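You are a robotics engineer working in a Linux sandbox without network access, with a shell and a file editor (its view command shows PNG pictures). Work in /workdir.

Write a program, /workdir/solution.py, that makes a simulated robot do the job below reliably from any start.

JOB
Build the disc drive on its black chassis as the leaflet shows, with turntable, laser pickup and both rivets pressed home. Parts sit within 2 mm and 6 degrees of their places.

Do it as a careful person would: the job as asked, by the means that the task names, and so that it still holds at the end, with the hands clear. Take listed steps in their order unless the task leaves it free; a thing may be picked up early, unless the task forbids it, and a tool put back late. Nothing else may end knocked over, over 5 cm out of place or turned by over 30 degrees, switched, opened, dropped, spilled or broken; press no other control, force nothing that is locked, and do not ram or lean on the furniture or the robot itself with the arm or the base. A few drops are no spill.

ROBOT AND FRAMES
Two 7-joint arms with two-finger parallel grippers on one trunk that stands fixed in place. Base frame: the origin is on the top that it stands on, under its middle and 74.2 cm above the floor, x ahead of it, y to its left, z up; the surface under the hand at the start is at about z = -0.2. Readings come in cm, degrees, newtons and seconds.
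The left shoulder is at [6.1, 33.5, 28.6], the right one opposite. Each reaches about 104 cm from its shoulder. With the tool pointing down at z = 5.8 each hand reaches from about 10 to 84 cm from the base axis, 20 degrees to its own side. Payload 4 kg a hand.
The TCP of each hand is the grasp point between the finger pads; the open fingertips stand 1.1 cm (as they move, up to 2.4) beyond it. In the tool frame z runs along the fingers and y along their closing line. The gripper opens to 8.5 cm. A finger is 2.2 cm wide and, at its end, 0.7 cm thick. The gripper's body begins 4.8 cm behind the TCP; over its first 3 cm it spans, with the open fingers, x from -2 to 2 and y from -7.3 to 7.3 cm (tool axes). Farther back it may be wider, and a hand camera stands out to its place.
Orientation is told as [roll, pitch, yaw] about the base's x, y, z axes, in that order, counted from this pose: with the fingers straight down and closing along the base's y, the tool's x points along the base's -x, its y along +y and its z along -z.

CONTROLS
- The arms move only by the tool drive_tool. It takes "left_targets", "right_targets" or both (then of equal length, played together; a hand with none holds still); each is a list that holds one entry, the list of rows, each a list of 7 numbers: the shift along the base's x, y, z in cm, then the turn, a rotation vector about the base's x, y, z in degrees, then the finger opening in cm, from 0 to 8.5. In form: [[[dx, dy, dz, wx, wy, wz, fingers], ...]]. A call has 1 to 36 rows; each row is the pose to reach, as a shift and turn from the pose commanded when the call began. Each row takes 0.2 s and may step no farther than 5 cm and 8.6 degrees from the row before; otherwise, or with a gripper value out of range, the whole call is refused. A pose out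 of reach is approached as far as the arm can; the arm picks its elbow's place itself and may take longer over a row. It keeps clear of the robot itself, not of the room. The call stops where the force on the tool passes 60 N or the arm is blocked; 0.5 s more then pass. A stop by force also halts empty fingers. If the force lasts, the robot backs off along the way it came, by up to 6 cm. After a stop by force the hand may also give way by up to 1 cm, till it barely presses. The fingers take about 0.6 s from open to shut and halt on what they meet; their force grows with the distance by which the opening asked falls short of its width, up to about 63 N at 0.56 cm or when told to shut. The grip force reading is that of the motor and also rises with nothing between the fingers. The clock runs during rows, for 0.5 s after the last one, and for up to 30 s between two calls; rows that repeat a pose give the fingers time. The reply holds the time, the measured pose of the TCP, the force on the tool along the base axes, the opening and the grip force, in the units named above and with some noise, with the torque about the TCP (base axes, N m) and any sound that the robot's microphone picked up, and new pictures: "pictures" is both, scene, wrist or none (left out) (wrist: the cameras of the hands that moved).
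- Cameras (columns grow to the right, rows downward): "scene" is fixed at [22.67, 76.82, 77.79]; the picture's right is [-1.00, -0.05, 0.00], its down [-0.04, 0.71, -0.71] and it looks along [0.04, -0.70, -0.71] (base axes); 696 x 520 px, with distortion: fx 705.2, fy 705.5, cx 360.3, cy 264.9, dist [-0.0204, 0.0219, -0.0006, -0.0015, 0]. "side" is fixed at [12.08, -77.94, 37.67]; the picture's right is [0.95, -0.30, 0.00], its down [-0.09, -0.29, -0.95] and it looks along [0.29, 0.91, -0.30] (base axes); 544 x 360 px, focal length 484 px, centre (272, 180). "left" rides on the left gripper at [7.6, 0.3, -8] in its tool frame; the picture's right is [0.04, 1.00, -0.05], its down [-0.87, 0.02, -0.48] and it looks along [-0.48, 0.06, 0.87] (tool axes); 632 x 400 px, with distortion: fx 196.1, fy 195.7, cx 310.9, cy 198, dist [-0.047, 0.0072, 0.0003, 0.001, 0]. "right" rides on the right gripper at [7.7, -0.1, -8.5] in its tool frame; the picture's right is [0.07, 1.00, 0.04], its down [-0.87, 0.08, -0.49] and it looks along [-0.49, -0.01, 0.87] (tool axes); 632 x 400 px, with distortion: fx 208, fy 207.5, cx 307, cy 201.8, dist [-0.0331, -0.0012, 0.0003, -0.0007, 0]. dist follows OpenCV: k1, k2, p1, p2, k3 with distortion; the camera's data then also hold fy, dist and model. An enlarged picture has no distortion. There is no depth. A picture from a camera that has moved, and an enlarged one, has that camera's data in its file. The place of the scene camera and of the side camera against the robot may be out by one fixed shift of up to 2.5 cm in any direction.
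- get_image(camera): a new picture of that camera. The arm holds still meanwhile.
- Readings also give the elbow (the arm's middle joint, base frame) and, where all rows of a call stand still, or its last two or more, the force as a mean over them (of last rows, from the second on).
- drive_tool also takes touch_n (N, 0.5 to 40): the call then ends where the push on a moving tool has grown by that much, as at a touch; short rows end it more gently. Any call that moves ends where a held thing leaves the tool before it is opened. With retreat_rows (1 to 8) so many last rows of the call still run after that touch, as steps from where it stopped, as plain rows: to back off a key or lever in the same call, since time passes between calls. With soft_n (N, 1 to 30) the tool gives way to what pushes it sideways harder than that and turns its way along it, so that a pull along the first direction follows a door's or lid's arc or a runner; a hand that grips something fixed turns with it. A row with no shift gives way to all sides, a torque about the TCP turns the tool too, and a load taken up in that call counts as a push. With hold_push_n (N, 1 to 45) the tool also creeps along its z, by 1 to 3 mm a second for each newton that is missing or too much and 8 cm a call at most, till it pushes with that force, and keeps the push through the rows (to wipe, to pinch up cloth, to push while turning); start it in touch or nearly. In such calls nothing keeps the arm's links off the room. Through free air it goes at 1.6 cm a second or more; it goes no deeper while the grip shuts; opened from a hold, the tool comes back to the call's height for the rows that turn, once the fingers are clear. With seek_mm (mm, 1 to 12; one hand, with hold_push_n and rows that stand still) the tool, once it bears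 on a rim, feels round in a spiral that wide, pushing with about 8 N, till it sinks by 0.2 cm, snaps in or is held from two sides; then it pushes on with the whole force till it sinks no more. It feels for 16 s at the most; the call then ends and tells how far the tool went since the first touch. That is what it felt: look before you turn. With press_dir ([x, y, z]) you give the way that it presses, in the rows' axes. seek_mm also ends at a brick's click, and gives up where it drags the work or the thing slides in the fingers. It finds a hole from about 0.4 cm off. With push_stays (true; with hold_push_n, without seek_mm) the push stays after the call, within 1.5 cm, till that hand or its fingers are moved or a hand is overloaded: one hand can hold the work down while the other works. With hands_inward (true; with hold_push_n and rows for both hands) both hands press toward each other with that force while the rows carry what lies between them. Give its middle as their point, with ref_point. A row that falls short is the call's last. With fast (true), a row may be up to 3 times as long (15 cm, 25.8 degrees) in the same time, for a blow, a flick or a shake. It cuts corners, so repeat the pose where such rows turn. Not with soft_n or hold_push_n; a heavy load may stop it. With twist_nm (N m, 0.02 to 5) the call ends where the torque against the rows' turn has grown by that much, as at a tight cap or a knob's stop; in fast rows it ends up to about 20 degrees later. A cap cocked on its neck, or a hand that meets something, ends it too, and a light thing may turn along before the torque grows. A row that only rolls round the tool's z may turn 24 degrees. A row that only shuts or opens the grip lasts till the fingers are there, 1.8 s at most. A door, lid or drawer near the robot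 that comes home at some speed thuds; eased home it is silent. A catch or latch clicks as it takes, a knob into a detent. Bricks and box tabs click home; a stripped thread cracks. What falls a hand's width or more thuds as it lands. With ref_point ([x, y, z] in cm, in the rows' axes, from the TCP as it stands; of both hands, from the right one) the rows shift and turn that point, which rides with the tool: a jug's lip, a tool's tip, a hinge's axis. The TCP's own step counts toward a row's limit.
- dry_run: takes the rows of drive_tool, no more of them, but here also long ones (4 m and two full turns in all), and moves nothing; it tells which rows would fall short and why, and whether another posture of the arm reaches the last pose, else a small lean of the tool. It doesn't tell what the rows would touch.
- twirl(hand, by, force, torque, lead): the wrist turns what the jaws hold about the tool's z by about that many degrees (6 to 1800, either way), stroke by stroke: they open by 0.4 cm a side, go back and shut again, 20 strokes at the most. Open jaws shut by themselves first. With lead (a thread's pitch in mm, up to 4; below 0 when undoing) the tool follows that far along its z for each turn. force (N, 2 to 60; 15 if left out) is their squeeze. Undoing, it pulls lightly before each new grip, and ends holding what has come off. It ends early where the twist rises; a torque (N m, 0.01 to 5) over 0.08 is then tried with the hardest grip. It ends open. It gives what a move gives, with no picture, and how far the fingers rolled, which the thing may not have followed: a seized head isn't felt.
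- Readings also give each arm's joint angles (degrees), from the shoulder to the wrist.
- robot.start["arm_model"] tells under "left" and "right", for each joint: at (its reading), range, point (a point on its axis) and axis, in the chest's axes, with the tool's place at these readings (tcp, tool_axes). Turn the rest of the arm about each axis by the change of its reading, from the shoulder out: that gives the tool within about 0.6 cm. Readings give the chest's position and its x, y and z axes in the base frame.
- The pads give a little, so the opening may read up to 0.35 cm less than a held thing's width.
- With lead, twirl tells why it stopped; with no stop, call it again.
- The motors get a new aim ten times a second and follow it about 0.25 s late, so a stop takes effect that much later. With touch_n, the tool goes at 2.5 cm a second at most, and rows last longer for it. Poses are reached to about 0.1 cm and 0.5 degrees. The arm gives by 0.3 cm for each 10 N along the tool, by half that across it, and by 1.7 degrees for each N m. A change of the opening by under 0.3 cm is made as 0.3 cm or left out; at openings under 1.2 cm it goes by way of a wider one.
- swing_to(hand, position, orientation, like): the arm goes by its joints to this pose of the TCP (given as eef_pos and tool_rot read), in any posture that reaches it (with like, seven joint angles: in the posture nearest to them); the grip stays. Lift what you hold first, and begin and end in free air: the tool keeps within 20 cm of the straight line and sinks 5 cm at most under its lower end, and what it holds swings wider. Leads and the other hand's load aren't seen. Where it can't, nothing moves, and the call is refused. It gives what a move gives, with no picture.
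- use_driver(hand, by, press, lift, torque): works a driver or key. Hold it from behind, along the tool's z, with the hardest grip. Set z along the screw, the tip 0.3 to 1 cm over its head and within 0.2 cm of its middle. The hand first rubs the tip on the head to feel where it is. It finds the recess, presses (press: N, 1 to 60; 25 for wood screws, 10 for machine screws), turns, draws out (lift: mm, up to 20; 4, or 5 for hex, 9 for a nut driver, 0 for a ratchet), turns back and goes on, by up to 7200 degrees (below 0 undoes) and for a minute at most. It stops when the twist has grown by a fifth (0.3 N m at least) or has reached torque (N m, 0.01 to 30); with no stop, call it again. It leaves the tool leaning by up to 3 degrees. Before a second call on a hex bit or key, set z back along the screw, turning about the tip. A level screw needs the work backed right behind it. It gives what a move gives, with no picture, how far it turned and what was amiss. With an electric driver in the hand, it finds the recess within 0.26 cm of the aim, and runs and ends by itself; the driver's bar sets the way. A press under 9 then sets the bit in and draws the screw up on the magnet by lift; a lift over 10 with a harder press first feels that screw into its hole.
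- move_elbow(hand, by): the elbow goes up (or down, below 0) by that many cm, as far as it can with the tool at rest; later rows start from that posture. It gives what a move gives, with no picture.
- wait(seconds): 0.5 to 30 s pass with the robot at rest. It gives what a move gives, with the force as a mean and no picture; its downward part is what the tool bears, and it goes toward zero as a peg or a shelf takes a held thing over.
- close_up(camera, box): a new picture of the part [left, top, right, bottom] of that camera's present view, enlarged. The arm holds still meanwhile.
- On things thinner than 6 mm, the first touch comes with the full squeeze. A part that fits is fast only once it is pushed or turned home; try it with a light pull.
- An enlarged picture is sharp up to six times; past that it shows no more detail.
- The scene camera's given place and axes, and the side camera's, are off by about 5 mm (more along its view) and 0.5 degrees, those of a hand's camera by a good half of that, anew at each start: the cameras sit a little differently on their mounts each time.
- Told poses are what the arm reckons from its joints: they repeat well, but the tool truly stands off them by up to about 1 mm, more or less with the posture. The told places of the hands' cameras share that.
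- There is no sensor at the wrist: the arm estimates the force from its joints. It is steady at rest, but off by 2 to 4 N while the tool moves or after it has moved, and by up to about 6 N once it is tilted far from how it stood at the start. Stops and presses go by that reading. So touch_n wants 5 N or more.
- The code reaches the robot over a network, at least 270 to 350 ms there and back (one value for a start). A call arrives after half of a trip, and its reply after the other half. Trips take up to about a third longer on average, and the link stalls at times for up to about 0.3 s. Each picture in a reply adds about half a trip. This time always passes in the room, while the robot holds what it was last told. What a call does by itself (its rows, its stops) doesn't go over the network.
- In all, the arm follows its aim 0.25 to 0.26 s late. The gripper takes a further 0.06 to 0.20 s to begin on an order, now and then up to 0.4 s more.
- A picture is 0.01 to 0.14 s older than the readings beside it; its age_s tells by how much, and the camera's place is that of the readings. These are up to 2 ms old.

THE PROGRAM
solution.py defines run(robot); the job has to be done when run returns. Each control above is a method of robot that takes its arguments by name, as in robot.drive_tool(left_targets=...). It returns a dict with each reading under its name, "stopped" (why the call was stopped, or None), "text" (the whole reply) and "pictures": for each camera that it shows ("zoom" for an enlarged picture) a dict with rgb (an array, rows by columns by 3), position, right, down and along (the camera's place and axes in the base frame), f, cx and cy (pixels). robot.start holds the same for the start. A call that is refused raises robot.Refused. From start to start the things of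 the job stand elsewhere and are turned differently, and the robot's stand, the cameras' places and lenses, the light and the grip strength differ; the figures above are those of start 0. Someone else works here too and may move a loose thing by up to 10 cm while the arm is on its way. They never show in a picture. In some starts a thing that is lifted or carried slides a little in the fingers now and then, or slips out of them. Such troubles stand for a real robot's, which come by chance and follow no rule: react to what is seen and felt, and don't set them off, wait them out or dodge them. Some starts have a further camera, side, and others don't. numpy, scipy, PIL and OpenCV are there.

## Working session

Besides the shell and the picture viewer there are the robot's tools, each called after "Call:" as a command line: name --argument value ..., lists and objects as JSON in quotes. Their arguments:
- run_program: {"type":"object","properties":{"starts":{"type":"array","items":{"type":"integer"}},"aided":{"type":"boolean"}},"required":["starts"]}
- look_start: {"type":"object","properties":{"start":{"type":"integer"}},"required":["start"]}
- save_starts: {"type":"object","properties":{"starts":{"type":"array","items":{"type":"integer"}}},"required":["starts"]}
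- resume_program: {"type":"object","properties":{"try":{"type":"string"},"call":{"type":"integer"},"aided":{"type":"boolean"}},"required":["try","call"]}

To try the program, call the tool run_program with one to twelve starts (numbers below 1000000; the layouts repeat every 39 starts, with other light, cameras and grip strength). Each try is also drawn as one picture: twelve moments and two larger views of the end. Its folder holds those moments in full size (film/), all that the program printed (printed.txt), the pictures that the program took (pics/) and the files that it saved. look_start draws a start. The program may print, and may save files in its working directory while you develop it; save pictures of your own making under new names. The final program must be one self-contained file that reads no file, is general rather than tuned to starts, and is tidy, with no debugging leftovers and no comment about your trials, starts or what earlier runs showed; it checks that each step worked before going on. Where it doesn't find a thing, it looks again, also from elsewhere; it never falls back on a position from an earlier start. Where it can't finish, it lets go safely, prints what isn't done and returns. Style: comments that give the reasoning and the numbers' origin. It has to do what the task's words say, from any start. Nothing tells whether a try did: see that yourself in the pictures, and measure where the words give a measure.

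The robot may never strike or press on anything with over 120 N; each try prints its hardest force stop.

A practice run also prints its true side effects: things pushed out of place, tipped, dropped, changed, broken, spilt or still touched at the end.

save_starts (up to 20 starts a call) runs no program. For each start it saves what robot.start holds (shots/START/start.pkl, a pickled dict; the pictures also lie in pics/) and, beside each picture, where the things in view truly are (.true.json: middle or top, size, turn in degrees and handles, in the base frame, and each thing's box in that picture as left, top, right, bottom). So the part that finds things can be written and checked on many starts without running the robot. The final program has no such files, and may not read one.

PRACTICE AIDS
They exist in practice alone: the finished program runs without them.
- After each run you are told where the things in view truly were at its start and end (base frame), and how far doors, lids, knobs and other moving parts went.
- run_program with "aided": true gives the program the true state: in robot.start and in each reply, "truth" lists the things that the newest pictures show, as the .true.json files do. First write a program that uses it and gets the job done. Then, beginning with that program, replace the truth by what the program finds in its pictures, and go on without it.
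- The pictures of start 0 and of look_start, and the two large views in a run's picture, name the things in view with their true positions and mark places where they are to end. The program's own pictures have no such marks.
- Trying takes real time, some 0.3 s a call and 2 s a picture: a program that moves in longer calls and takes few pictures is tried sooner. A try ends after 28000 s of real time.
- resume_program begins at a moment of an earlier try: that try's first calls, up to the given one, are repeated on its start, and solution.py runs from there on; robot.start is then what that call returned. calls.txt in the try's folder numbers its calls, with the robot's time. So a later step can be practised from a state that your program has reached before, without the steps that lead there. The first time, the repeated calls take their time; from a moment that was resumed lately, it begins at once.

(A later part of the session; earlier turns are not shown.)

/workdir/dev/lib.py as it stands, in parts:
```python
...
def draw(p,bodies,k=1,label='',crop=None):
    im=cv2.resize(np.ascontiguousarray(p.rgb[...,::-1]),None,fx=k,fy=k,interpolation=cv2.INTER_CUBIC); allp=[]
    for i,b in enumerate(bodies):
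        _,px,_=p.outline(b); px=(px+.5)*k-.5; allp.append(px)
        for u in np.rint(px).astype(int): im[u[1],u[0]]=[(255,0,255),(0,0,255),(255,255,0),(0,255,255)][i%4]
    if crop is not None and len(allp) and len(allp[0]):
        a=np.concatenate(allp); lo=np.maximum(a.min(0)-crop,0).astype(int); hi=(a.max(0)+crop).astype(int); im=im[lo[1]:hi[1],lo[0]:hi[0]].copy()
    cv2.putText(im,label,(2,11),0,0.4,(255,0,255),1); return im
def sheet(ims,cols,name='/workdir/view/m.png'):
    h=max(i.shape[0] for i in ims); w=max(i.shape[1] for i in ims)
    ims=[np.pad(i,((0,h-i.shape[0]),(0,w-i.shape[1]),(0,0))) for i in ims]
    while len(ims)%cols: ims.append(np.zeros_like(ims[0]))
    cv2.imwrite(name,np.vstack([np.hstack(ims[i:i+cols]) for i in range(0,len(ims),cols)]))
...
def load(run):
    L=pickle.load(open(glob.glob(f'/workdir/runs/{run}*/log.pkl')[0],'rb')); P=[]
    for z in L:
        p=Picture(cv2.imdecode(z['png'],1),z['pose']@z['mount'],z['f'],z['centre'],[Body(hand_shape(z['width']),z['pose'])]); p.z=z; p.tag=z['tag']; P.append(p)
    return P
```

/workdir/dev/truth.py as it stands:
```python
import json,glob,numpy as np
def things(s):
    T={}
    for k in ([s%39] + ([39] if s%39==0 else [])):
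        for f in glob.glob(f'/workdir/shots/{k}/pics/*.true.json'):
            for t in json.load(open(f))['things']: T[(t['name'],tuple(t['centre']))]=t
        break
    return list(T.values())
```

```bash
cd /workdir && cat dev/src/00_head.py dev/src/10_shape.py dev/src/20_parts.py
```

```text
"""Builds the disc drive on its chassis.

Every thing is known as a small solid model. Its pose is measured by fitting the model's edges to
enlarged pictures from the hand cameras, and the same models keep the hands clear of the room.
Lengths are in cm, angles in degrees, forces in N. Poses are 4 x 4 matrices in the base frame.
"""
import functools
import itertools

import cv2
import numpy as np
from scipy.optimize import least_squares
from scipy.spatial.transform import Rotation

X, Y, Z = np.eye(3)


# ------------------------------------------------------------------------------------------------
# Poses
# ------------------------------------------------------------------------------------------------

def unit(v):
    return v / np.maximum(np.linalg.norm(v, axis=-1, keepdims=True), 1e-12)


def norm(v):
    return np.linalg.norm(v, axis=-1)


def shift(v):
    T = np.eye(4)
    T[:3, 3] = v
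    return T


def turn(v):
    """The turn by a rotation vector in degrees."""
    T = np.eye(4)
    T[:3, :3] = cv2.Rodrigues(np.radians(np.asarray(v, float)))[0]
    return T


def turn_of(T):
    return Rotation.from_matrix(T[..., :3, :3]).as_rotvec(degrees=True)


def moved(T, by=(0, 0, 0), turned=(0, 0, 0)):
    """T shifted, and turned about its own origin, along the base axes."""
    out = turn(turned) @ T
    out[:3, 3] = T[:3, 3] + by
    return out


def change(A, B):
    """The shift and turn that take pose A to pose B, as six numbers."""
    return np.r_[B[:3, 3] - A[:3, 3], turn_of(B @ inv(A))]


def inv(T):
    return np.linalg.inv(T)


def apply(T, points):
    return np.asarray(points, float) @ T[:3, :3].T + T[:3, 3]


def angle(a, b):
    return np.degrees(np.arccos(np.clip((unit(a) * unit(b)).sum(-1), -1, 1)))


def wrap(degrees):
    return (degrees + 180) % 360 - 180


def heading(v):
    return np.degrees(np.arctan2(v[..., 1], v[..., 0]))


def swing(a, b):
    """The shortest turn that takes direction a to direction b, as a rotation vector."""
    return unit(np.cross(a, b)) * angle(a, b)


# ------------------------------------------------------------------------------------------------
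# Solid models
# ------------------------------------------------------------------------------------------------

class Shape:
    """A rigid thing made of upright boxes and turned pieces, with points along its edges."""

    def __init__(self, spacing):
        self.spacing = spacing
        self.toothed = False
        self.boxes = np.zeros((0, 6))       # lower corner, upper corner
        self.cones = np.zeros((0, 6))       # x, y, lower radius, upper radius, lower z, upper z
        self.points = np.zeros((0, 3))
        self.tangents = np.zeros((0, 3))

    def line(self, a, b):
        points, tangents = self._along(np.array(a, float), np.array(b, float))
        self.points, self.tangents = np.r_[self.points, points], np.r_[self.tangents, tangents]
        return self

    def _along(self, a, b):
        n = max(1, int(norm(b - a) / self.spacing))
        return a + np.outer((np.arange(n) + 0.5) / n, b - a), np.tile(unit(b - a), (n, 1))

    def ring(self, r, z, at=(0, 0)):
        a = np.linspace(0, 2 * np.pi, max(12, int(2 * np.pi * r / self.spacing)), endpoint=False)
        self.points = np.r_[self.points, np.c_[at[0] + r * np.cos(a), at[1] + r * np.sin(a), z + 0 * a]]
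        self.tangents = np.r_[self.tangents, np.c_[-np.sin(a), np.cos(a), 0 * a]]
        return self

    def rectangle(self, xs, ys, z):
        for x in xs:
            self.line((x, ys[0], z), (x, ys[1], z))
        for y in ys:
            self.line((xs[0], y, z), (xs[1], y, z))
        return self

    def box(self, xs, ys, zs, edges=True):
        self.boxes = np.r_[self.boxes, [[min(xs), min(ys), min(zs), max(xs), max(ys), max(zs)]]]
        if edges:
            for z in zs:
                self.rectangle(xs, ys, z)
            for x, y in itertools.product(xs, ys):
                self.line((x, y, zs[0]), (x, y, zs[1]))
        return self

    def turned(self, profile, at=(0, 0)):
        """A round piece, from its outline as (radius, z) pairs from the bottom up."""
        for (r0, z0), (r1, z1) in zip(profile, profile[1:]):
            if z1 > z0:
                self.cones = np.r_[self.cones, [[*at, r0, r1, z0, z1]]]
        for r, z in profile:
            self.ring(r, z, at)
        return self

    def edges(self, eye):
        """Points and tangents of all edges, with the flanks of the round pieces as seen from eye."""
        points, tangents = [self.points], [self.tangents]
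        for x, y, r0, r1, z0, z1 in self.cones:
            far = np.hypot(eye[0] - x, eye[1] - y)
            cosine = (r0 + (r1 - r0) * (eye[2] - z0) / (z1 - z0)) / max(far, 1e-6)
            if abs(cosine) < 1 and z1 - z0 > 0.15:
                for a in np.arctan2(eye[1] - y, eye[0] - x) + np.array([-1, 1]) * np.arccos(cosine):
                    out = np.array([np.cos(a), np.sin(a), 0])
                    p, t = self._along((x, y, z0) + r0 * out, (x, y, z1) + r1 * out)
                    points.append(p)
                    tangents.append(t)
        return np.concatenate(points), np.concatenate(tangents)

    def hides(self, points, eye, grow=-0.02):
        """Which points the solid hides from eye. It is shrunk a little, so that its own edges show."""
        p = points[:, None]
        d = eye - p
        d = np.where(abs(d) < 1e-9, 1e-9, d)
        a, b = (self.boxes[:, :3] - grow - p) / d, (self.boxes[:, 3:] + grow - p) / d
        enter, leave = np.minimum(a, b).max(2), np.maximum(a, b).min(2)
        hidden = (np.maximum(enter, 0) < np.minimum(leave, 1)).any(1)

        c = self.cones
        off = p[..., :2] - c[:, :2]
        dd, od = (d[..., :2] ** 2).sum(2), (off * d[..., :2]).sum(2)
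        root = np.sqrt(np.maximum(od ** 2 - dd * ((off ** 2).sum(2) - (c[:, 2:4].min(1) + grow) ** 2), 0))
        a, b = (c[:, 4] - grow - p[..., 2]) / d[..., 2], (c[:, 5] + grow - p[..., 2]) / d[..., 2]
        enter = np.maximum((-od - root) / dd, np.minimum(a, b))
        leave = np.minimum((-od + root) / dd, np.maximum(a, b))
        return hidden | (np.maximum(enter, 0) < np.minimum(leave, 1)).any(1)

    def distance(self, points):
        """The signed distance of points from the solid."""
        p, b, c = points[:, None], self.boxes, self.cones
        best = np.full(len(points), np.inf)
        for out in (np.maximum(b[:, :3] - p, p - b[:, 3:]),
                    np.stack([norm(p[..., :2] - c[:, :2]) - c[:, 2:4].max(1),
                              np.maximum(c[:, 4] - p[..., 2], p[..., 2] - c[:, 5])], 2)):
            each = norm(np.maximum(out, 0)) + np.minimum(out.max(2), 0)
            best = np.minimum(best, each.min(1, initial=np.inf))
        return best

    def bounds(self):
        c, r = self.cones, self.cones[:, 2:4].max(1, keepdims=True)
        corners = np.r_[self.boxes[:, :3], self.boxes[:, 3:],
                        np.c_[c[:, :2] - r, c[:, 4]], np.c_[c[:, :2] + r, c[:, 5]]]
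        return corners.min(0), corners.max(0)


class Body:
    """A shape at a pose and a size."""

    def __init__(self, shape, pose, size=1.0):
        self.shape, self.pose, self.size = shape, pose, size

    def at(self, pose):
        return Body(self.shape, pose, self.size)

    def world(self, points):
        return apply(self.pose, np.asarray(points, float) * self.size)

    def local(self, points):
        return (points - self.pose[:3, 3]) @ self.pose[:3, :3] / self.size

    @property
    def middle(self):
        return self.world(np.mean(self.shape.bounds, 0))

    @property
    def radius(self):
        low, high = self.shape.bounds
        return self.size * norm(high - low) / 2

    @property
    def lowest(self):
        return self.world(self.shape.points)[:, 2].min()

    def distance(self, points, far=np.inf):
        """Signed distances; points more than far outside the bounds get a quick lower limit."""
        p = self.local(points)
        low, high = self.shape.bounds
        out = np.maximum(low - p, p - high).max(-1) * self.size
        near = out < far
        if near.any():
            out[near] = self.shape.distance(p[near]) * self.size
        return out


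# ------------------------------------------------------------------------------------------------
# The kit. Its lengths are read off enlarged pictures and scaled to a chassis 22.4 long; all pieces
# share one size factor, which is measured anew. In the chassis's frame x runs to the right as the
# leaflet draws it, y away from the reader, and z up from the board.
# ------------------------------------------------------------------------------------------------

FLOOR, BOSS, TOWER = 1.1, 2.0, 5.3      # heights of the chassis's floor, pulley boss and towers
GEAR_PINS = (-6.21, -3.38, 2.7), (-7.4, -0.3, 3.3), (-6.2, 2.32, 3.8)
DAMPER_PINS = [(x, y, 3.35) for x in (-1.8, 7.4) for y in (2.0, -2.0)]
RIVET_HOLES = (0, 5.2), (0, -5.2)
BOARD_THICK = 0.9


def chassis_shape():
    shape = Shape(0.2).box((-11.2, 11.2), (-7.3, 7.3), (0, 0.8))
    shape.box((-10.4, 10.4), (-6.5, 6.5), (0, FLOOR), edges=False)
    shape.rectangle((-10.4, 10.4), (-6.5, 6.5), 1.8)
    for z in (FLOOR, 1.8):
        shape.rectangle((-10.17, 10.17), (-6.27, 6.27), z)
    for side in (-1, 1):
        shape.box((side * 10.17, side * 10.4), (-6.5, 6.5), (0, 1.8), edges=False)
        shape.box((-10.4, 10.4), (side * 6.27, side * 6.5), (0, 1.8), edges=False)
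        shape.box((-1.8, 1.8), (side * 4.4, side * 6), (FLOOR, TOWER)).ring(0.32, TOWER, (0, side * 5.2))
        shape.turned([(0.2, TOWER), (0.2, 5.85), (0.12, 6)], (side * 1.2, side * 5.2))
    for x, y, top in (*GEAR_PINS, *DAMPER_PINS):
        shape.turned([(0.25, FLOOR), (0.25, top - 0.15), (0.16, top)], (x, y))
    shape.turned([(0.59, FLOOR), (0.59, BOSS)], GEAR_PINS[2][:2])
    return shape.turned([(1.2, FLOOR), (1.2, 2.4), (1.1, 2.5)], (-4, 4.8))


def frame_shape():
    shape = Shape(0.15).box((-5.6, 5.6), (-2.7, 2.7), (0, 0.2)).box((0.4, 2.8), (-1.5, 1.5), (0.45, 1))
    shape.turned([(1.18, 0.2), (1.18, 1.1), (0.19, 1.1), (0.19, 1.65), (0.12, 1.8)], (-2.8, 0))
    for side in (-1, 1):
        shape.box((-3.6, 3.6), (side * 2.7, side * 2.85), (0, 1.2))
        shape.ring(0.295, 0.2, (4.6, side * 2)).ring(0.295, 0.2, (-4.6, side * 2))
        shape.turned([(0.2, 1), (0.2, 1.45), (0.13, 1.6)], (2, side * 0.8))
    for x in (-0.85, 3.95):
        shape.box((x - 0.15, x + 0.15), (-1.4, 1.4), (0.2, 0.9))
    return shape


def bridge_shape():
    shape = Shape(0.15).box((-2.2, 2.2), (-6.2, 6.2), (0, 0.3)).ring(1.39, 0.3)
    for side in (-1, 1):
        shape.box((side * 2.0, side * 2.2), (-4, 4), (0.3, 1.1))
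        shape.ring(0.335, 0.3, (0, side * 5.2)).ring(0.225, 0.3, (side * 1.2, side * 5.2))
    return shape


def pickup_shape():
    shape = Shape(0.08).box((-1.2, 1.2), (-1.5, 1.5), (0, 1.2)).box((0.2, 1.12), (-1.33, 1.33), (1.2, 1.28))
    return shape.turned([(0.53, 1.2), (0.53, 1.35), (0.3, 1.35), (0.21, 1.42)], (-0.5, 0))


def wheel_shape(foot, disc, hub, bore=0.0, toothed=False):
    """Three cylinders on one another, each as (radius, top). Toothed rims are taken at half depth."""
    shape = Shape(0.1).turned([(foot[0], 0), foot, (disc[0], foot[1]), disc, (hub[0], disc[1]), hub][2 * (not foot[1]):])
    shape.toothed = toothed
    return shape.ring(bore, hub[1]) if bore else shape


CHASSIS = chassis_shape()
BOARD = Shape(1).box((-29, 29), (-15.8, 13.8), (-BOARD_THICK, 0)).box((-11, -2), (-14.3, -11.3), (0, 1.7))
SHAPES = {
    'large gear': wheel_shape((0, 0), (2.25, 0.8), (0.76, 1.9), 0.275, toothed=True),
    'double gear': wheel_shape((0.82, 0.85), (1.95, 1.37), (0.66, 2.4), 0.275, toothed=True),
    'belt pulley': wheel_shape((0.78, 0.65), (1.9, 1.18), (0.66, 2.2), 0.275),
    'disc clamper': wheel_shape((1.32, 0.68), (1.7, 0.95), (0.75, 2.0)),
    'rubber damper': Shape(0.08).turned([(0.8, 0), (0.8, 0.47), (0.7, 0.47), (0.7, 0.93), (0.8, 0.93), (0.8, 1.4)]).ring(0.275, 1.4).ring(0.275, 0),
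    'disc turntable': Shape(0.08).turned([(1.4, 0), (1.4, 0.9), (0.75, 0.9), (0.58, 1.3)]),
    'push rivet': Shape(0.08).turned([(0.2, 0), (0.3, 0.18), (0.3, 1.3), (0.65, 1.3), (0.65, 2.2), (0.55, 2.3)]),
    'motor frame': frame_shape(), 'clamp bridge': bridge_shape(), 'laser pickup': pickup_shape()}
```

```bash
cd /workdir && cat dev/src/30_vision.py dev/src/40_arm.py
```

```text
# ------------------------------------------------------------------------------------------------
# Pictures, and fitting models to them
# ------------------------------------------------------------------------------------------------

class Picture:
    """A picture without distortion, with the camera's pose and the things that may block its view."""

    def __init__(self, rgb, camera, f, centre, blockers=()):
        self.rgb, self.camera, self.f, self.centre = rgb, camera, f, np.array(centre, float)
        self.blockers = list(blockers)
        self._tensor = None

    @property
    def eye(self):
        return self.camera[:3, 3]

    def project(self, points):
        p = (points - self.eye) @ self.camera[:3, :3]
        return self.f * p[..., :2] / np.maximum(p[..., 2:], 0.1) + self.centre

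    def rays(self, pixels):
        p = (np.asarray(pixels, float) - self.centre) / self.f
        return p @ self.camera[:3, :2].T + self.camera[:3, 2]

    def on_plane(self, pixels, point, normal=Z):
        rays = self.rays(pixels)
        return self.eye + rays * np.asarray((point - self.eye) @ normal / (rays @ normal))[..., None]

    def pixels_per_cm(self, point):
        return self.f / max((point - self.eye) @ self.camera[:3, 2], 1.0)

    def contains(self, pixels, margin=2):
        return ((pixels > margin) & (pixels < np.array(self.rgb.shape[1::-1]) - 1 - margin)).all(-1)

    def cut(self, point, radius, per_cm):
        """The surroundings of a point, brought down to at most per_cm pixels to the cm."""
        have = self.pixels_per_cm(point)
        k = min(1.0, per_cm / have)
        limit = np.array(self.rgb.shape[1::-1])
        low = np.clip(self.project(point) - radius * have, 0, limit - 16 / k).astype(int)
        high = np.clip(self.project(point) + radius * have, low + 16 / k, limit).astype(int)
        rgb = cv2.resize(self.rgb[low[1]:high[1], low[0]:high[0]], None, fx=k, fy=k, interpolation=cv2.INTER_AREA)
        return Picture(rgb, self.camera, self.f * k, (self.centre - low + 0.5) * k - 0.5, self.blockers)

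    @property
    def tensor(self):
        """For each pixel the squared colour gradient, and its direction as a doubled angle.

        The doubled angle makes dark-to-light and light-to-dark edges alike: with glare a grey part
        can be either against its ground. The unit is the weakest gradient that counts as an edge.
        """
        if self._tensor is None:
            image = cv2.GaussianBlur(16 * np.sqrt(self.rgb.astype(np.float32) + 10), (0, 0), 0.8)
            gx = cv2.Scharr(image, cv2.CV_32F, 1, 0, scale=1 / 32)
            gy = cv2.Scharr(image, cv2.CV_32F, 0, 1, scale=1 / 32)
            xx, yy, xy = (np.einsum('ijk,ijk->ij', a, b) for a, b in ((gx, gx), (gy, gy), (gx, gy)))
            grain = np.percentile((xx + yy)[::3, ::3], 30)
            self._tensor = np.dstack([xx + yy, xx - yy, 2 * xy]) / np.float32(2.0 + 5 * min(grain, 4.0))
        return self._tensor

    def outline(self, body):
        """The body's edges as this picture should show them: points, their pixels and normals."""
        eye = body.local(self.eye)
        points, tangents = body.shape.edges(eye)
        world = body.world(points)
        keep = np.flatnonzero(self.contains(self.project(world)))
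        keep = keep[~body.shape.hides(points[keep], eye)]
        for other in self.blockers:
            keep = keep[~other.shape.hides(other.local(world[keep]), other.local(self.eye))]
        world = world[keep]
        pixels = self.project(world)
        along = unit(self.project(world + 0.01 * tangents[keep] @ body.pose[:3, :3].T) - pixels)
        return world, pixels, np.c_[-along[:, 1], along[:, 0]]

    def edges_across(self, pixels, normals, reach):
        """Edges met along each normal: their offsets in pixels and their strengths from 0 to 1."""
        steps = np.arange(-reach - 1, reach + 2, dtype=np.float32)
        where = (pixels[:, None] + steps[:, None] * normals[:, None]).astype(np.float32)
        t = cv2.remap(self.tensor, where, None, cv2.INTER_CUBIC)
        cos2, sin2 = doubled(normals).T
        aligned = t[..., 1] * cos2[:, None] + t[..., 2] * sin2[:, None]
        slope = np.sqrt(np.maximum(t[..., 0] + aligned, 0))
        a, b, c = slope[:, :-2], slope[:, 1:-1], slope[:, 2:]
        strength = np.clip(aligned / (abs(t[..., 0]) + 1), 0, 1)[:, 1:-1] ** 2 * ((b > a) & (b >= c))
        return steps[1:-1] + np.clip((c - a) / (2 * np.maximum(2 * b - a - c, 1e-6)), -0.5, 0.5), strength


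def doubled(normals):
    return np.c_[normals[:, 0] ** 2 - normals[:, 1] ** 2, 2 * normals[:, 0] * normals[:, 1]]


def slide(picture, body, reach, normal=Z):
    """Slides a body by up to reach in a plane, to where its outline matches best: (match, body)."""
    _, pixels, normals = picture.outline(body)
    if len(pixels) < 12:
        return 0.0, body
    t = picture.tensor
    r = int(reach * picture.pixels_per_cm(body.middle)) + 1
    pixels = np.rint(pixels).astype(int)
    low, high = pixels.min(0), pixels.max(0) + 1
    template = np.zeros((*(high - low)[::-1], 2), np.float32)
    np.add.at(template, (pixels[:, 1] - low[1], pixels[:, 0] - low[0]), doubled(normals) / len(pixels))
    t = np.pad(t, ((r, r), (r, r), (0, 0)))[low[1]:high[1] + 2 * r, low[0]:high[0] + 2 * r]
    _, best, _, where = cv2.minMaxLoc(cv2.matchTemplate(t[..., 1:] / (t[..., :1] + 4), template, cv2.TM_CCORR))
    middle = body.middle
    to = picture.on_plane(picture.project(middle) + where - r, middle, normal)
    return best, body.at(moved(body.pose, to - middle))


class Fit:
    """A body laid over pictures. match is the share of its edges that the pictures show."""

    def __init__(self, body, match=0.0, information=None):
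        self.body, self.match, self.information = body, match, information


def fit(pictures, body, freedom, reach=0.25, expected=None, axes=np.eye(3)):
    """Refines a body's pose till its edges lie on those of the pictures.

    freedom gives the standard deviations of the shift and turn from the expected pose, along axes.
    Each edge point looks for its edge within a distance that shrinks from reach to about a pixel.
    """
    expected = body.pose if expected is None else expected
    root = np.kron(np.eye(2), axes) / np.asarray(freedom, float)
    prior = root @ root.T
    for reaches in ((reach, 0.7 * reach, 0.5 * reach), (0.35 * reach, 0.25 * reach, 0.18 * reach), (0.12 * reach, 0, 0)):
        views = []
        for picture in pictures:
            world, pixels, normals = picture.outline(body)
            if len(world) < 12:
                continue
            per_cm = picture.pixels_per_cm(body.middle)
            # How far each edge point moves along its normal, in pixels, per cm and per degree.
            depth = (world - picture.eye) @ picture.camera[:3, 2]
            lean = ((pixels - picture.centre) * normals).sum(1)
            slope = np.c_[picture.f * normals, -lean] @ picture.camera[:3, :3].T / depth[:, None]
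            jacobian = np.c_[slope, np.radians(np.cross(world - body.pose[:3, 3], slope))]
            views.append((per_cm, jacobian, *picture.edges_across(pixels, normals, int(2 * reaches[0] * per_cm) + 3)))
        if not views:
            return Fit(body)
        step, drift = np.zeros(6), change(expected, body.pose)
        for r in reaches:
            information, pull, shown = np.zeros((6, 6)), np.zeros(6), []
            for per_cm, jacobian, offsets, strength in views:
                width = max(r * per_cm, 0.015 * per_cm, 1.0)
                weights = strength * np.exp(-0.5 * ((offsets - (jacobian @ step)[:, None]) / width) ** 2)
                best = (np.arange(len(weights)), weights.argmax(1))
                shown.append(weights[best])
                # Neighbouring points share their errors, so a picture counts as 40 readings at most.
                w = weights[best] * min(1.0, 40 / len(weights)) / (0.5 * width) ** 2
                information += (jacobian.T * w) @ jacobian
                pull += (jacobian.T * w) @ offsets[best]
            step = np.linalg.solve(information + prior, pull - prior @ drift)
        body = body.at(moved(body.pose, step[:3], step[3:]))
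    return Fit(body, float(np.concatenate(shown).mean()), information)


# ------------------------------------------------------------------------------------------------
# The hand and the arm
# ------------------------------------------------------------------------------------------------

DOWN = np.diag([-1.0, 1, -1, 1])                # the tool's axes at zero roll, pitch and yaw
UPPER_ARM, FOREARM, WRIST = 42.08, 31.44, 30.95  # between the joints of arm_model, and on to the TCP
PAD_WIDTH, PAD_THICK, PAD_LENGTH = 2.2, 0.72, 3.75
WIDEST = 8.5


class Trouble(Exception):
    """A step didn't go as planned."""


def fingertip(opening):
    """How far the tips stand beyond the TCP: they swing on 5.7 cm links, from 2.4 shut to 1.1 open."""
    return 2.4 + 5.7 * (np.sqrt(1 - (opening / 11.4 - 0.103) ** 2) - 1)


def hand_shape(opening):
    """The hand as its own camera sees it. Only the pads have edges; the rest just blocks the view."""
    shape, gap, tip = Shape(0.1), opening / 2, fingertip(opening)
    for side in (-1, 1):
        for half, ys, zs in ((PAD_WIDTH / 2, (0, PAD_THICK), (tip - PAD_LENGTH, tip)),
                             (0.8, (0, 1.5), (tip - 4, tip - 0.85)),
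                             (1.4, (0, 3.2), (-9, tip - 3.7)),
                             (2.0, (-1.0, 1.4), (-8, tip - 3.85))):
            shape.box((-half, half), side * (gap + np.array(ys)), zs, edges=zs[1] == tip)
    return shape.box((-2, 2), (-4, 4), (-12, -4.8), edges=False)


def hand_balls(opening, camera):
    """The hand and wrist as balls (x, y, z, radius) in the tool frame, for keeping clear of things."""
    gap, tip = opening / 2, fingertip(opening)
    knuckle = np.array([5.5, -6.35]) + opening / WIDEST * np.array([0.7, -2.35])
    r = PAD_THICK / 2
    finger = [(x, gap + r, tip - z, r) for x in (-0.74, -0.25, 0.25, 0.74) for z in (r, 0.9, 1.5, 2.3, 3.2)]
    finger += [(x, gap + 0.92, tip - z, 0.55) for x in (-0.3, 0.3) for z in (1.4, 2.1, 2.9)]
    finger += [(x, gap + 0.75, tip - 4.45, 0.7) for x in (-1.35, -0.45, 0.45, 1.35)]
    finger += [(x, gap / 2 + 1.05, tip / 2 - 6.1, 1.0) for x in (-1.1, 1.1)]
    finger += [(x, gap + 2.55, tip - 5.1, 0.8) for x in (-0.7, 0.7)]
    finger += [(0, gap + 1.6, tip - 4.2, 0.95), (0, *knuckle, 1.5),
               (0, *(knuckle + (gap + 2.55, tip - 5.1)) / 2, 1.5)]
    balls = [(x, side * y, z, r) for side in (-1, 1) for x, y, z, r in finger]
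    balls += [(0, 0, -9, 4), (0, 0, -12, 4.3), (0, 0, -15, 4.8), (0, 0, -19, 5.2), (0, 0, -24, 5.8), (0, 0, -30, 7)]
    balls += [(*apply(camera, (0, 0, -1.2)), 3.3), (5, 0, -12, 2.5), (5, -2, -17.5, 3), (5, 2, -17.5, 3)]
    return np.array(balls)


class Arm:
    def __init__(self, robot, side):
        self.robot, self.side = robot, side
        start = robot.start
        model = start['arm_model'][side]
        self.shoulder = np.add(start['chest position'], (*model['point'][0][:2], model['point'][1][2]))
        out = turn(np.sign(self.shoulder[1]) * 55 * Z)     # parked, it points away from the work
        self.park = shift(self.shoulder * (1, 1, 0)) @ out @ shift((36, 0, HIGH)) @ turn(180 * Z) @ DOWN
        self.note(start)
        self.opening = WIDEST       # as asked for; width is as measured
        self.held = None            # the body in the fingers, in the tool frame
        self.lens = start['pictures'].get(side) or robot.get_image(camera=side)['pictures'][side]
        self.told_mount = inv(self.pose) @ camera_pose(self.lens)
        self.mount = self.told_mount

    def note(self, reply):
        self.reply = reply
        self.pose = shift(reply[self.side + '_eef_pos'])
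        self.pose[:3, :3] = Rotation.from_euler('xyz', reply[self.side + '_tool_rot'], degrees=True).as_matrix()
        self.pose = self.pose @ DOWN
        self.width = reply[self.side + '_width']
        self.force = np.array(reply[self.side + '_force'])
        self.joints = np.array(reply[self.side + '_joint angles'])
        self.elbow = np.array(reply[self.side + '_elbow'])

    # Reach

    def wrist(self, poses):
        return poses[..., :3, 3] - WRIST * poses[..., :3, 2]

    def high_elbow(self, poses):
        """Where the elbow is for these tool poses when it stands as high as it can."""
        out = self.wrist(poses) - self.shoulder
        far, along = norm(out)[..., None], unit(out)
        ahead = (UPPER_ARM ** 2 - FOREARM ** 2 + far ** 2) / (2 * far)
        rise = np.sqrt(np.maximum(UPPER_ARM ** 2 - ahead ** 2, 0))
        return self.shoulder + ahead * along + rise * unit(Z - along * along[..., 2:])

    def slack(self, poses):
        """By how many degrees the joints stay inside their ranges at these poses, with a high elbow.

        The wrist is also kept from lying straight or bending backward, where it might flip over.
        """
        wrist, elbow, pointing = self.wrist(poses), self.high_elbow(poses), poses[..., :3, 2]
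        out, forearm = wrist - self.shoulder, unit(wrist - elbow)
        bend = np.degrees(np.arccos(np.clip((norm(out) ** 2 - UPPER_ARM ** 2 - FOREARM ** 2)
                                            / (2 * UPPER_ARM * FOREARM), -1, 1)))
        hinge = np.cross(forearm, pointing)
        pitch = angle(forearm, pointing)
        return np.min([145 - bend, (bend - 8) / 3, 117 - pitch, pitch - 8,
                       (120 - angle(hinge, np.cross(Z, out))) / 2,
                       (168 - angle(hinge, -poses[..., :3, 1])) / 2,
                       norm(out[..., :2]) - 15], axis=0)

    def coordinates(self, pose):
        """A tool pose as position, lean and yaw. The yaw counts on from the middle of the last joint's
        range, so that a straight line between two such sets never runs through that joint's stop."""
        lean = swing(-Z, pose[:3, 2])
        middle = heading(self.wrist(pose) - self.shoulder) + 180
        yaw = heading(-(turn(-lean) @ pose)[:3, 0])
        return np.r_[pose[:3, 3], lean[:2], middle + wrap(yaw - middle)]

    @staticmethod
    def pose_at(c):
        return shift(c[:3]) @ turn((c[3], c[4], 0)) @ turn(c[5] * Z) @ DOWN

    def effort(self, goal, start=None):
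        """Roughly the seconds that a move takes."""
        d = self.coordinates(goal) - self.coordinates(self.pose if start is None else start)
        return norm(d[:3]) / 25 + (norm(d[3:5]) + abs(d[5])) / 60

    def steps(self, corners, cm, degrees):
        """Poses along straight lines through corners, no farther apart than cm and degrees."""
        poses = []
        for a, b in zip(corners, corners[1:]):
            d = b - a
            n = int(np.ceil(max(norm(d[:3]) / cm, (norm(d[3:5]) + abs(d[5])) / degrees) - 1e-6))
            poses += [self.pose_at(a + d * (i + 1) / n) for i in range(n)]
        return np.array(poses or [self.pose_at(corners[-1])])

    # Controls

    def drive(self, poses, **options):
        """Runs through these poses; tells why it stopped early, if it did.

        Rows count from the commanded pose. Reckoning them from the measured one instead takes out
        whatever the arm stands off its command.
        """
        origin = self.pose
        for first in range(0, len(poses), 36):
            batch = poses[first:first + 36]
            rows = [[*map(float, change(origin, pose)), float(self.opening)] for pose in batch]
            self.note(self.robot.drive_tool(**{self.side + '_targets': [rows]}, **options))
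            if self.reply['stopped']:
                return self.reply['stopped']
            origin = batch[-1]
        return None

    def straight(self, pose, cm=4.0, **options):
        d = change(self.pose, pose)
        n = int(max(norm(d[:3]) / cm, norm(d[3:]) / 8)) + 1
        return self.drive([moved(self.pose, *np.split(d * (i + 1) / n, 2)) for i in range(n)], **options)

    def fingers(self, opening):
        self.opening = float(np.clip(opening, 0, WIDEST))
        self.note(self.robot.drive_tool(**{self.side + '_targets': [[[0, 0, 0, 0, 0, 0, self.opening]]]}))

    def raise_elbow(self):
        """The elbow drifts sideways as the tool turns, while slack() counts on a high one."""
        sag = self.high_elbow(self.pose)[2] - self.elbow[2]
        if sag > 4:
            self.note(self.robot.move_elbow(hand=self.side, by=float(sag)))

    def look(self, point, radius):
        """An enlarged picture that shows at least radius round a point, or None if it is out of view."""
        told = self.pose @ self.told_mount
        zoom = close_up(self.robot, self.side, self.lens, told, point, radius)
        if zoom is None:
            return None
        self.pose = camera_pose(zoom) @ inv(self.told_mount)    # told to more digits than tool_rot
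        picture = picture_of(zoom, self.pose @ self.mount)
        picture.blockers.append(Body(hand_shape(self.width), self.pose))
        return picture


def camera_pose(data):
    u, _, v = np.linalg.svd(np.c_[data['right'], data['down'], data['along']])
    T = shift(data['position'])
    T[:3, :3] = u @ v
    return T


def picture_of(zoom, camera):
    return Picture(zoom['rgb'], camera, zoom['f'], (zoom['cx'] - 0.5, zoom['cy'] - 0.5))


def close_up(robot, name, lens, camera, point, radius):
    """Asks a camera for the part of its view round a point, enlarged six times at most."""
    p = apply(inv(camera), point)
    size = np.array(lens['rgb'].shape[1::-1])
    if p[2] < 0.4 * norm(p):
        return None
    xy = p[:2] / p[2]
    k1, k2 = lens['dist'][:2] if 'dist' in lens else (0, 0)
    middle = lens['f'] * xy * (1 + k1 * (xy @ xy) + k2 * (xy @ xy) ** 2) + (lens['cx'], lens['cy'])
    if (middle < 0).any() or (middle > size).any():
        return None
    half = size / 2 * np.clip(2 * radius * lens['f'] / p[2] * np.hypot(1, xy[1]) / size[1], 1 / 6, 1)
    middle = np.clip(middle, half, size - half)
    box = [int(v) for v in np.rint(np.r_[middle - half, middle + half])]
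    return robot.close_up(camera=name, box=box)['pictures']['zoom']
```

```bash
cd /workdir && cat dev/src/50_room.py dev/x2.py dev/trace.py dev/lib.py
```

```text
# ------------------------------------------------------------------------------------------------
# Getting about
# ------------------------------------------------------------------------------------------------

HIGH = 36.0     # a TCP height at which the fingers pass over the leaflet, the tallest thing about


class Room:
    """What stands round the hands, and the moves that keep clear of it."""

    def __init__(self, robot):
        self.robot = robot
        self.arms = Arm(robot, 'right'), Arm(robot, 'left')
        stands = Shape(5).turned([(6.5, -1), (6.5, 22)])    # the mast's foot between the arms
        for arm in self.arms:
            stands.turned([(5.2, -1), (5.2, 34)], arm.shoulder[:2])
        self.things = {'stands': Body(stands, np.eye(4))}
        self.table = HIGH - 14      # till the top has been looked at, the hands stay well above it

    def other(self, arm):
        return self.arms[arm is self.arms[0]]

    def gaps(self, balls, poses, without=(), far=2.5):
        """For each pose, how far these balls stay from everything, up to far."""
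        centres = np.einsum('nij,bj->nbi', poses[:, :3, :3], balls[:, :3]) + poses[:, None, :3, 3]
        gaps = centres[..., 2] - self.table - balls[:, 3]
        for name, body in self.things.items():
            if name not in without:
                near = norm(centres - body.middle) - balls[:, 3] < body.radius + far
                radii = np.broadcast_to(balls[:, 3], near.shape)[near]
                gaps[near] = np.minimum(gaps[near], body.distance(centres[near], radii + far) - radii)
        return np.minimum(gaps.min(1), far)

    def bulk(self, arm):
        """The balls of a hand with what it holds."""
        balls = hand_balls(arm.width if arm.held else arm.opening, arm.mount)
        if arm.held:
            points = arm.held.world(arm.held.shape.points[::8])
            balls = np.r_[balls, np.c_[points, np.zeros(len(points))]]
        return balls

    def route(self, arm, goal, without=()):
        """The corners of a clear way to a pose: as low and direct as there is room for. Else None."""
        a, b = arm.coordinates(arm.pose), arm.coordinates(goal)
        balls = self.bulk(arm)
        ends = np.array([arm.pose, goal])
        end_gaps, slack = self.gaps(balls, ends, without), min(arm.slack(ends).min(), 0) - 1
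        # An open spot in front of the arm, to go by where the straight way passes too near its base.
        front = np.r_[arm.shoulder[0] + 29, 0.6 * arm.shoulder[1], 0, (a[3:] + b[3:]) / 2 * (0, 0, 1)]
        top = max(a[2], b[2])
        for via, height in [((), None)] + [(via, z) for via in ((), (front,))
                                           for z in (top, top + 2.5, top + 6, top + 12, max(top, HIGH))]:
            corners = [a, b] if height is None else [a, *(np.r_[c[:2], height, c[3:]] for c in (a, *via, b)), b]
            poses = arm.steps(corners, 1.2, 6)
            if arm.slack(poses).min() < slack:
                continue
            # The arm cuts corners at speed, so it gets 1.5 cm, except where it leaves or nears an end.
            away = norm(poses[:, None, :3, 3] - ends[:, :3, 3] * 1.0)
            aside = norm(poses[:, None, :2, 3] - ends[:, :2, 3])
            wanted = np.minimum(1.5, (np.minimum(end_gaps - 0.15, 0.4) + 0.25 * aside + 0.02 * away).min(1))
            if (self.gaps(balls, poses, without) >= wanted).all():
                return corners
        return None

    def follow(self, arm, corners):
        """Drives along a route. An empty hand turns faster; each corner is held for a row."""
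        poses = []
        for leg in zip(corners, corners[1:]):
            if norm(leg[1] - leg[0]) > 0.02:
                poses += poses[-1:] + list(arm.steps(leg, *((4.5, 8) if arm.held else (6, 15))))
        if not poses:
            return
        stop = arm.drive(poses, **({} if arm.held else {'fast': True}))
        if stop:
            raise Trouble('the %s hand stopped on its way: %s' % (arm.side, stop))

    def travel(self, arm, goal, without=(), corners=None):
        if goal is not arm.park:
            self.park(self.other(arm))
        for _ in range(3):
            corners = corners or self.route(arm, goal, without)
            if corners is None:
                break
            self.follow(arm, corners)
            arm.raise_elbow()
            miss = change(arm.pose, goal)
            if norm(miss[:3]) < 0.5 and norm(miss[3:]) < 2.5:
                return
            corners = None
        raise Trouble('the %s hand found no way to its goal' % arm.side)

    def park(self, arm):
        if norm(change(arm.pose, arm.park)[:3]) > 3:
            self.travel(arm, arm.park)

    def viewpoints(self, point, distance, arms=None, toward=None):
        """Free poses from which a hand camera sees a point, as (arm, pose), the handiest first.

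        The fingers fill the lower half of the picture, so the point is put 15 degrees above its middle.
        toward is the wanted direction of view; without it the tool points down, or else leans a little.
        """
        found = []
        for arm in arms or self.arms:
            sight = arm.mount[:3, :3] @ unit(np.array([0, -0.27, 1]))
            poses, costs = [], []
            leans = [np.zeros(3)] + [22 * turn(a * Z)[:3, 0] for a in range(0, 360, 90)] * (toward is None)
            for lean, yaw in itertools.product(leans, range(0, 360, 30)):
                pose = turn(lean) @ turn(yaw * Z) @ DOWN
                if toward is not None:
                    pose = turn(swing(pose[:3, :3] @ sight, toward)) @ pose
                pose[:3, 3] = point - pose[:3, :3] @ (arm.mount[:3, 3] + distance * sight)
                poses.append(pose)
                costs.append(arm.effort(pose) + 0.15 * angle(pose[:3, 2], -Z))
            poses = np.array(poses)
            free = np.flatnonzero(arm.slack(poses) > 3)
            free = free[self.gaps(self.bulk(arm), poses[free]) > 1.5]
            found += [(costs[i], arm, poses[i]) for i in free]
        return [entry[1:] for entry in sorted(found, key=lambda entry: entry[0])]

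    def go_to_one(self, choices):
        """Takes a hand to the first of these (arm, pose) that it finds a way to."""
        for arm, pose in choices[:8]:
            corners = self.route(arm, pose)
            if corners:
                self.travel(arm, pose, corners=corners)
                return arm
        raise Trouble('no hand can get there')
TAB= {(42.1, -16.7): [33.7, 4.3, -84.0, 1.0758928571428572], (37.4, -27.5): [33.9, -9.1, -94.0, 0.9464285714285715], (41.6, -38.9): [35.8, -17.4, -92.0, 0.9910714285714286], (34.5, -14.7): [29.4, 3.6, -92.0, 1.0], (42.3, -19.3): [32.5, -0.3, -88.0, 0.9375000000000001], (35.0, -24.7): [30.5, -3.1, -94.0, 0.9508928571428572], (43.8, -36.8): [35.3, -15.5, -91.0, 0.9955357142857144], (41.4, -17.5): [36.2, 2.3, -96.0, 1.0535714285714286], (46.1, -19.8): [35.7, -1.7, -85.0, 1.0401785714285716], (44.5, -19.6): [35.9, -1.3, -85.0, 1.0089285714285716], (45.5, -39.1): [37.2, -14.7, -87.0, 0.9910714285714286], (41.3, -12.0): [34.3, 6.3, -87.0, 1.0089285714285716], (47.0, -21.0): [35.8, -3.3, -84.0, 0.9821428571428572], (38.8, -27.4): [31.799999999999997, -7.399999999999999, -90, 1], (36.7, -25.7): [31.6, -4.9, -97.0, 1.0401785714285716], (45.9, -20.6): [35.8, -0.5, -84.0, 1.0714285714285714], (42.1, -20.6): [33.3, 0.2, -87.0, 1.0401785714285716], (39.7, -30.4): [33.7, -10.2, -93.0, 1.049107142857143], (44.4, -19.6): [36.2, -1.9, -84.0, 0.986607142857143], (41.4, -32.1): [34.4, -12.100000000000001, -90, 1], (41.1, -17.4): [34.8, 3.8, -91.0, 1.0044642857142858], (42.6, -22.3): [35.9, -2.7, -84.0, 1.0803571428571428], (41.6, -27.0): [35.8, -7.1, -93.0, 1.0312500000000002], (34.5, -40.0): [30.0, -16.9, -96.0, 0.9464285714285715], (39.8, -27.0): [33.4, -4.0, -95.0, 0.9241071428571429], (37.6, -20.4): [31.1, 3.3, -92.0, 1.0625], (40.9, -42.9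): [35.8, -17.5, -93.0, 0.9642857142857144], (42.8, -18.7): [35.4, -1.3, -84.0, 0.9419642857142858], (45.9, -20.9): [36.3, -1.5, -90.0, 1.0357142857142858], (40.8, -35.1): [35.8, -15.5, -90.0, 1.0044642857142858], (42.8, -13.5): [34.5, 3.6, -84.0, 0.9598214285714286], (42.2, -33.9): [35.1, -14.7, -92.0, 1.0267857142857144], (43.8, -46.6): [37.2, -26.4, -83.0, 0.96875], (41.3, -34.1): [35.6, -14.2, -89.0, 0.9285714285714287], (45.0, -42.6): [36.2, -24.9, -84.0, 0.9821428571428572], (39.8, -21.9): [34.9, -5.0, -92.0, 0.9642857142857144], (35.4, -34.8): [31.4, -13.4, -96.0, 1.017857142857143], (42.9, -32.5): [36.6, -12.2, -88.0, 1.0803571428571428], (44.1, -24.0): [36.9, -5.1, -97.0, 0.9732142857142858]}

def run(robot):
    room=Room(robot); r,l=room.arms
    f=[t for t in robot.start['truth'] if t['name']=='motor frame'][0]
    x,y,yaw,s=TAB[min(TAB,key=lambda k:norm(np.subtract(k,f['centre'][:2])))]
    _pickle.dump(robot.start['truth'],open('truth.pkl','wb'))
    C=shift([x,y,.4])@turn(yaw*Z); ch=Body(CHASSIS,C,s)
    def go(a,pose): room.follow(a,[a.coordinates(a.pose),a.coordinates(pose)]); a.raise_elbow()
    def look(a,p,rad,tag): _TAG[0]=tag; a.look(np.array(p,float),rad)
    def vp(p,d,arms,yaw):
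        V=room.viewpoints(p,d,arms); return sorted(V,key=lambda v:abs(wrap(heading(-v[1][:3,0])-yaw))+2*angle(v[1][:3,2],-Z)+.1*v[0].effort(v[1]))
    for a in (l,r):
        a.straight(moved(a.pose,(min(0,38-a.pose[0,3]),0,HIGH-a.pose[2,3])))
        look(a,apply(a.pose,(1,0,-.3)),3.6,'pads'); a.fingers(0); look(a,apply(a.pose,(1,0,.5)),2,'pads'); a.opening=8.5
    go(l,l.park)
    p=np.array([33,-8,0.]); room.go_to_one(vp(p,52,[r],180)); look(r,p,24,'overview')
    room.table=-.5; room.things['chassis']=ch
    room.things['leaflet']=Body(Shape(5).box((-28,38),(0,36),(-20,0)),C@shift((0,15.5,-.9))@turn(62*X))
    for a in (r,l):
        sg=1 if a is r else -1
        for d,yw,off in ((24,180,0),(24,-sg*60,0),(24,sg*90,0),(44,180,0)):
            room.go_to_one(vp(ch.world((0,0,2)),d,[a],yw)); look(a,ch.world((0,0,2)),8.5,'cal')
        for X_,Y_ in (((0,7),(25,7),(25,-14),(0,-14)) if a is r else ((-25,-14),(-25,7))):
            p=apply(C,(X_,Y_,0)); V=vp(p,47,[a],180) or vp(p,40,[a],180); room.go_to_one(V); look(a,p,12.7,'tile')
    p=apply(C,(-10,24,12)); a=room.go_to_one(room.viewpoints(p,33,None,C[:3,:3]@unit(np.array([0,1,-1.]))))
    look(a,apply(C,(-5,24,12)),17,'leaflet'); look(a,apply(C,(-13,24,12)),6.5,'panel')



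# ---- dev tracing (not part of the final program) ----
import pickle as _pickle, time as _time
_LOG=[]; _TXT=open('log.txt','w'); _T0=_time.time()
def dbg(*a):
    print(*[np.round(x,2).tolist() if isinstance(x,(np.ndarray,float,np.floating)) else x for x in a],file=_TXT,flush=True)
class _Tr:
    def __init__(s,r): s.r=r; s.start=r.start; s.Refused=r.Refused; s.n=0; s.clock=0
    def __getattr__(s,k):
        def f(**kw):
            try: r=getattr(s.r,k)(**kw)
            except s.Refused as e: dbg('   REFUSED',k,e); raise
            s.n+=1
            if k in('close_up','get_image'): return r
            if k=='dry_run': dbg('  #%d dry'%s.n,r['text'][:300]); return r
            h=kw.get('hand') or ('left' if 'left_targets' in kw else 'right'); rows=kw.get(h+'_targets',[[[]]])[0]; s.clock=r['clock']
            ex={a:b for a,b in r.items() if not a.startswith(('left','right','chest','text','clock','pictures','truth','stopped','stops so'))}
            dbg('  #%d %.0f/%.0fs'%(s.n,r['clock'],_time.time()-_T0),h[0],k[:5],len(rows),{a:b for a,b in kw.items() if 'targets' not in a and a!='hand'} or '',r[h+'_eef_pos'],r[h+'_tool_rot'],'F',r[h+'_force'],'w',r[h+'_width'],r[h+'_gripper_force'],'q',[int(v) for v in r[h+'_joint angles']],(r['stopped'] or '')[:160],ex or '')
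            return r
        return f
_look=Arm.look
def _look2(self,point,radius,*a,**k):
    p=_look(self,point,radius,*a,**k)
    if p is not None:
        p.index=len(_LOG)
        _LOG.append(dict(n=self.robot.n,side=self.side,pose=self.pose,told=self.told_mount,mount=self.mount,f=p.f,centre=p.centre,png=cv2.imencode('.png',p.rgb)[1],width=self.width,point=np.array(point),tag=_TAG[0]))
    return p
_TAG=['']
Arm.look=_look2
_run=run
def run(robot):
    try: _run(_Tr(robot))
    finally: _pickle.dump(_LOG,open('log.pkl','wb'))
# dev loader: everything from src + helpers
import glob,pickle,sys,os,time,json
for _f in sorted(glob.glob('/workdir/dev/src/*.py')): exec(compile(open(_f).read(),_f,'exec'))
np.set_printoptions(precision=2,suppress=True,linewidth=170)
sys.path.insert(0,'/workdir/dev')
from truth import things
def cam_of(z):
    T=np.eye(4); U,_,V=np.linalg.svd(np.c_[z['right'],z['down'],z['along']]); T[:3,:3]=U@V; T[:3,3]=z['position']; return T
def pic_of(z): return Picture(z['rgb'],cam_of(z),z['f'],(z['cx']-0.5,z['cy']-0.5))
def draw(p,bodies,k=1,label='',crop=None):
    im=cv2.resize(np.ascontiguousarray(p.rgb[...,::-1]),None,fx=k,fy=k,interpolation=cv2.INTER_CUBIC); allp=[]
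    for i,b in enumerate(bodies):
        _,px,_=p.outline(b); px=(px+.5)*k-.5; allp.append(px)
        for u in np.rint(px).astype(int): im[u[1],u[0]]=[(255,0,255),(0,0,255),(255,255,0),(0,255,255)][i%4]
    if crop is not None and len(allp) and len(allp[0]):
        a=np.concatenate(allp); lo=np.maximum(a.min(0)-crop,0).astype(int); hi=(a.max(0)+crop).astype(int); im=im[lo[1]:hi[1],lo[0]:hi[0]].copy()
    cv2.putText(im,label,(2,11),0,0.4,(255,0,255),1); return im
def sheet(ims,cols,name='/workdir/view/m.png'):
    h=max(i.shape[0] for i in ims); w=max(i.shape[1] for i in ims)
    ims=[np.pad(i,((0,h-i.shape[0]),(0,w-i.shape[1]),(0,0))) for i in ims]
    while len(ims)%cols: ims.append(np.zeros_like(ims[0]))
    cv2.imwrite(name,np.vstack([np.hstack(ims[i:i+cols]) for i in range(0,len(ims),cols)]))
def tri(ps,us):
    A=np.zeros((3,3));b=np.zeros(3)
    for p,u in zip(ps,us):
        d=unit(p.rays(u)); M=np.eye(3)-np.outer(d,d); A+=M; b+=M@p.eye
    return np.linalg.solve(A,b)
if os.path.exists('/workdir/view/m.png'): os.remove('/workdir/view/m.png')
def load(run):
    L=pickle.load(open(glob.glob(f'/workdir/runs/{run}*/log.pkl')[0],'rb')); P=[]
    for z in L:
        p=Picture(cv2.imdecode(z['png'],1),z['pose']@z['mount'],z['f'],z['centre'],[Body(hand_shape(z['width']),z['pose'])]); p.z=z; p.tag=z['tag']; P.append(p)
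    return P
```

```bash
cd /workdir && cat > /tmp/a.py <<'E'
exec(open('dev/lib.py').read())
P=load('008_start1')
print([(i,p.tag,round(p.f),p.rgb.shape[:2]) for i,p in enumerate(P)])
T=[p for p in P if p.tag in('tile','overview','leaflet','panel')]
sheet([draw(p,[],0.8,p.tag) for p in T],3)
E
python /tmp/a.py; head -c 2500 runs/008_start1/log.txt
```

```text
[(0, 'pads', 569, (396, 632)), (1, 'pads', 946, (396, 632)), (2, 'pads', 522, (396, 632)), (3, 'pads', 925, (396, 632)), (4, 'overview', 385, (396, 632)), (5, 'cal', 510, (396, 632)), (6, 'cal', 505, (396, 632)), (7, 'cal', 510, (396, 632)), (8, 'cal', 923, (396, 632)), (9, 'tile', 662, (396, 632)), (10, 'tile', 669, (396, 632)), (11, 'tile', 669, (396, 632)), (12, 'tile', 662, (396, 632)), (13, 'cal', 507, (396, 632)), (14, 'cal', 506, (396, 632)), (15, 'cal', 502, (396, 632)), (16, 'cal', 936, (396, 632)), (17, 'tile', 670, (396, 632)), (18, 'tile', 663, (396, 632)), (19, 'leaflet', 335, (396, 632)), (20, 'panel', 922, (396, 632))]
  #1 1/1s l drive 3  [38.01, 30.14, 36.01] [0.0, -0.2, 0.0] F [1.4, 0.9, 1.2] w 8.52 0.1 q [-59, 7, -71, 94, 6, 83, 167]  
  #3 3/2s l drive 1  [37.99, 30.11, 36.01] [0.0, 0.0, 0.1] F [1.8, 1.2, 1.3] w 0.0 42.6 q [-59, 7, -71, 94, 7, 83, 167]  
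  #5 5/4s r drive 1  [36.61, -8.7, 36.01] [0.0, 0.0, 0.0] F [0.3, -0.3, -1.2] w 8.52 0.1 q [24, 11, -17, 84, 3, 84, 138]  
  #7 7/5s r drive 1  [36.6, -8.7, 35.96] [0.0, 0.0, 0.0] F [0.2, -0.3, -1.1] w 0.0 37.4 q [24, 11, -17, 84, 3, 84, 138]  
  #9 12/8s l drive 16 {'fast': True} [26.67, 62.48, 36.01] [0.2, -0.2, -124.7] F [0.3, -0.8, 1.2] w 8.52 0.0 q [-55, 6, 0, 89, 0, 84, 0]  
  #10 16/11s r drive 13 {'fast': True} [34.32, -6.09, 42.81] [0.0, 0.0, 180.0] F [0.4, -0.8, -0.8] w 8.52 0.0 q [70, 11, 35, 73, -6, 97, -36]  
  #12 18/12s r drive 5 {'fast': True} [30.5, -8.04, 17.56] [0.0, -0.1, 179.7] F [-0.3, -0.5, 0.7] w 8.52 0.0 q [71, 16, 32, 116, -11, 50, -32]  
  #14 21/14s r drive 9 {'fast': True} [34.72, -12.59, 17.47] [0.3, -0.2, -59.5] F [-0.7, -0.3, 0.9] w 8.52 0.1 q [-5, 25, -55, 114, 26, 53, 57]  
  #16 26/17s r drive 15 {'fast': True} [34.95, -5.71, 17.53] [-0.4, 0.0, 89.9] F [0.9, -2.6, -1.8] w 8.52 0.0 q [88, 32, 66, 109, -33, 61, -97]  
  #17 28/18s r move_ 1 {'by': 4.112798729230292} [34.96, -5.7, 17.54] [-0.3, -0.1, 90.1] F [0.5, -2.2, -0.6] w 8.52 0.2 q [67, 22, 32, 108, -14, 53, -117]  
  #19 30/20s r drive 7 {'fast': True} [33.86, -7.4, 37.21] [0.2, 0.2, 179.9] F [0.6, -2.0, 0.3] w 8.52 0.1 q [36, 9, -7, 84, 1, 86, -44]  
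  #21 33/22s r drive 2 {'fast': True} [41.28, -7.73, 38.32] [0.2, -0.4, 179.9] F [-0.4, -1.8, -0.3] w 8.52 0.0 q [32, 17, -4, 72, 1, 91, -36]  
  #23 36/23s r drive 5 {'fast': True} [39.78, -32.74, 38.26] [0.0, -0.2, -179.9] F [-0.2, -1.6, 1.0] w 8.52 0.0 q [7, 3, 8, 89, 0, 87, 0]  
  #25 38/25s r drive 2 {'fast': True} [32.77, -31.26, 35.47] [0.0, -21.8, 179.9] F [0.4, -1.6, -0.9] w 8.52 0.0 q [8, 10, 7, 90, -1, 101, -1]  
  #27 40/27s r drive 5 {'fast': True} [20.33, -6.34, 38.3] [-0.2, 0.0, -179.9] F [-0.1, -2.3, -0.4] w 8.52 0.0 q [37, -1, -23, 93, 0, 87, -60]  
  #29 44/29s r drive 10 {'fast': True} [26.57, -62.6, 36.04] [0.3, -0.4, 125.4] F [-0.1, 0.0, -0.3] w 8.52 0.1 q [-1, 10, 65, 90, -8, 85, 12]  
  #30 48/31s l drive 13 {'fast': True} [31.71, -8.47, 16.98] [0.0, 0.2, 179.8] F [-0.4, -0.8, 1.1] w 8.52 0.1 q [30, 40, -46, 89, 31, 64, -84]  
  #32 52/33s l drive 9 {'fast': True} [35.39, -7.54, 17.0] [-0.3, 0.1, 59.9] F [0.0, 0.5, 1.8] w 8.52 0.1 q [17, 56, -75, 86, 54, 80
```

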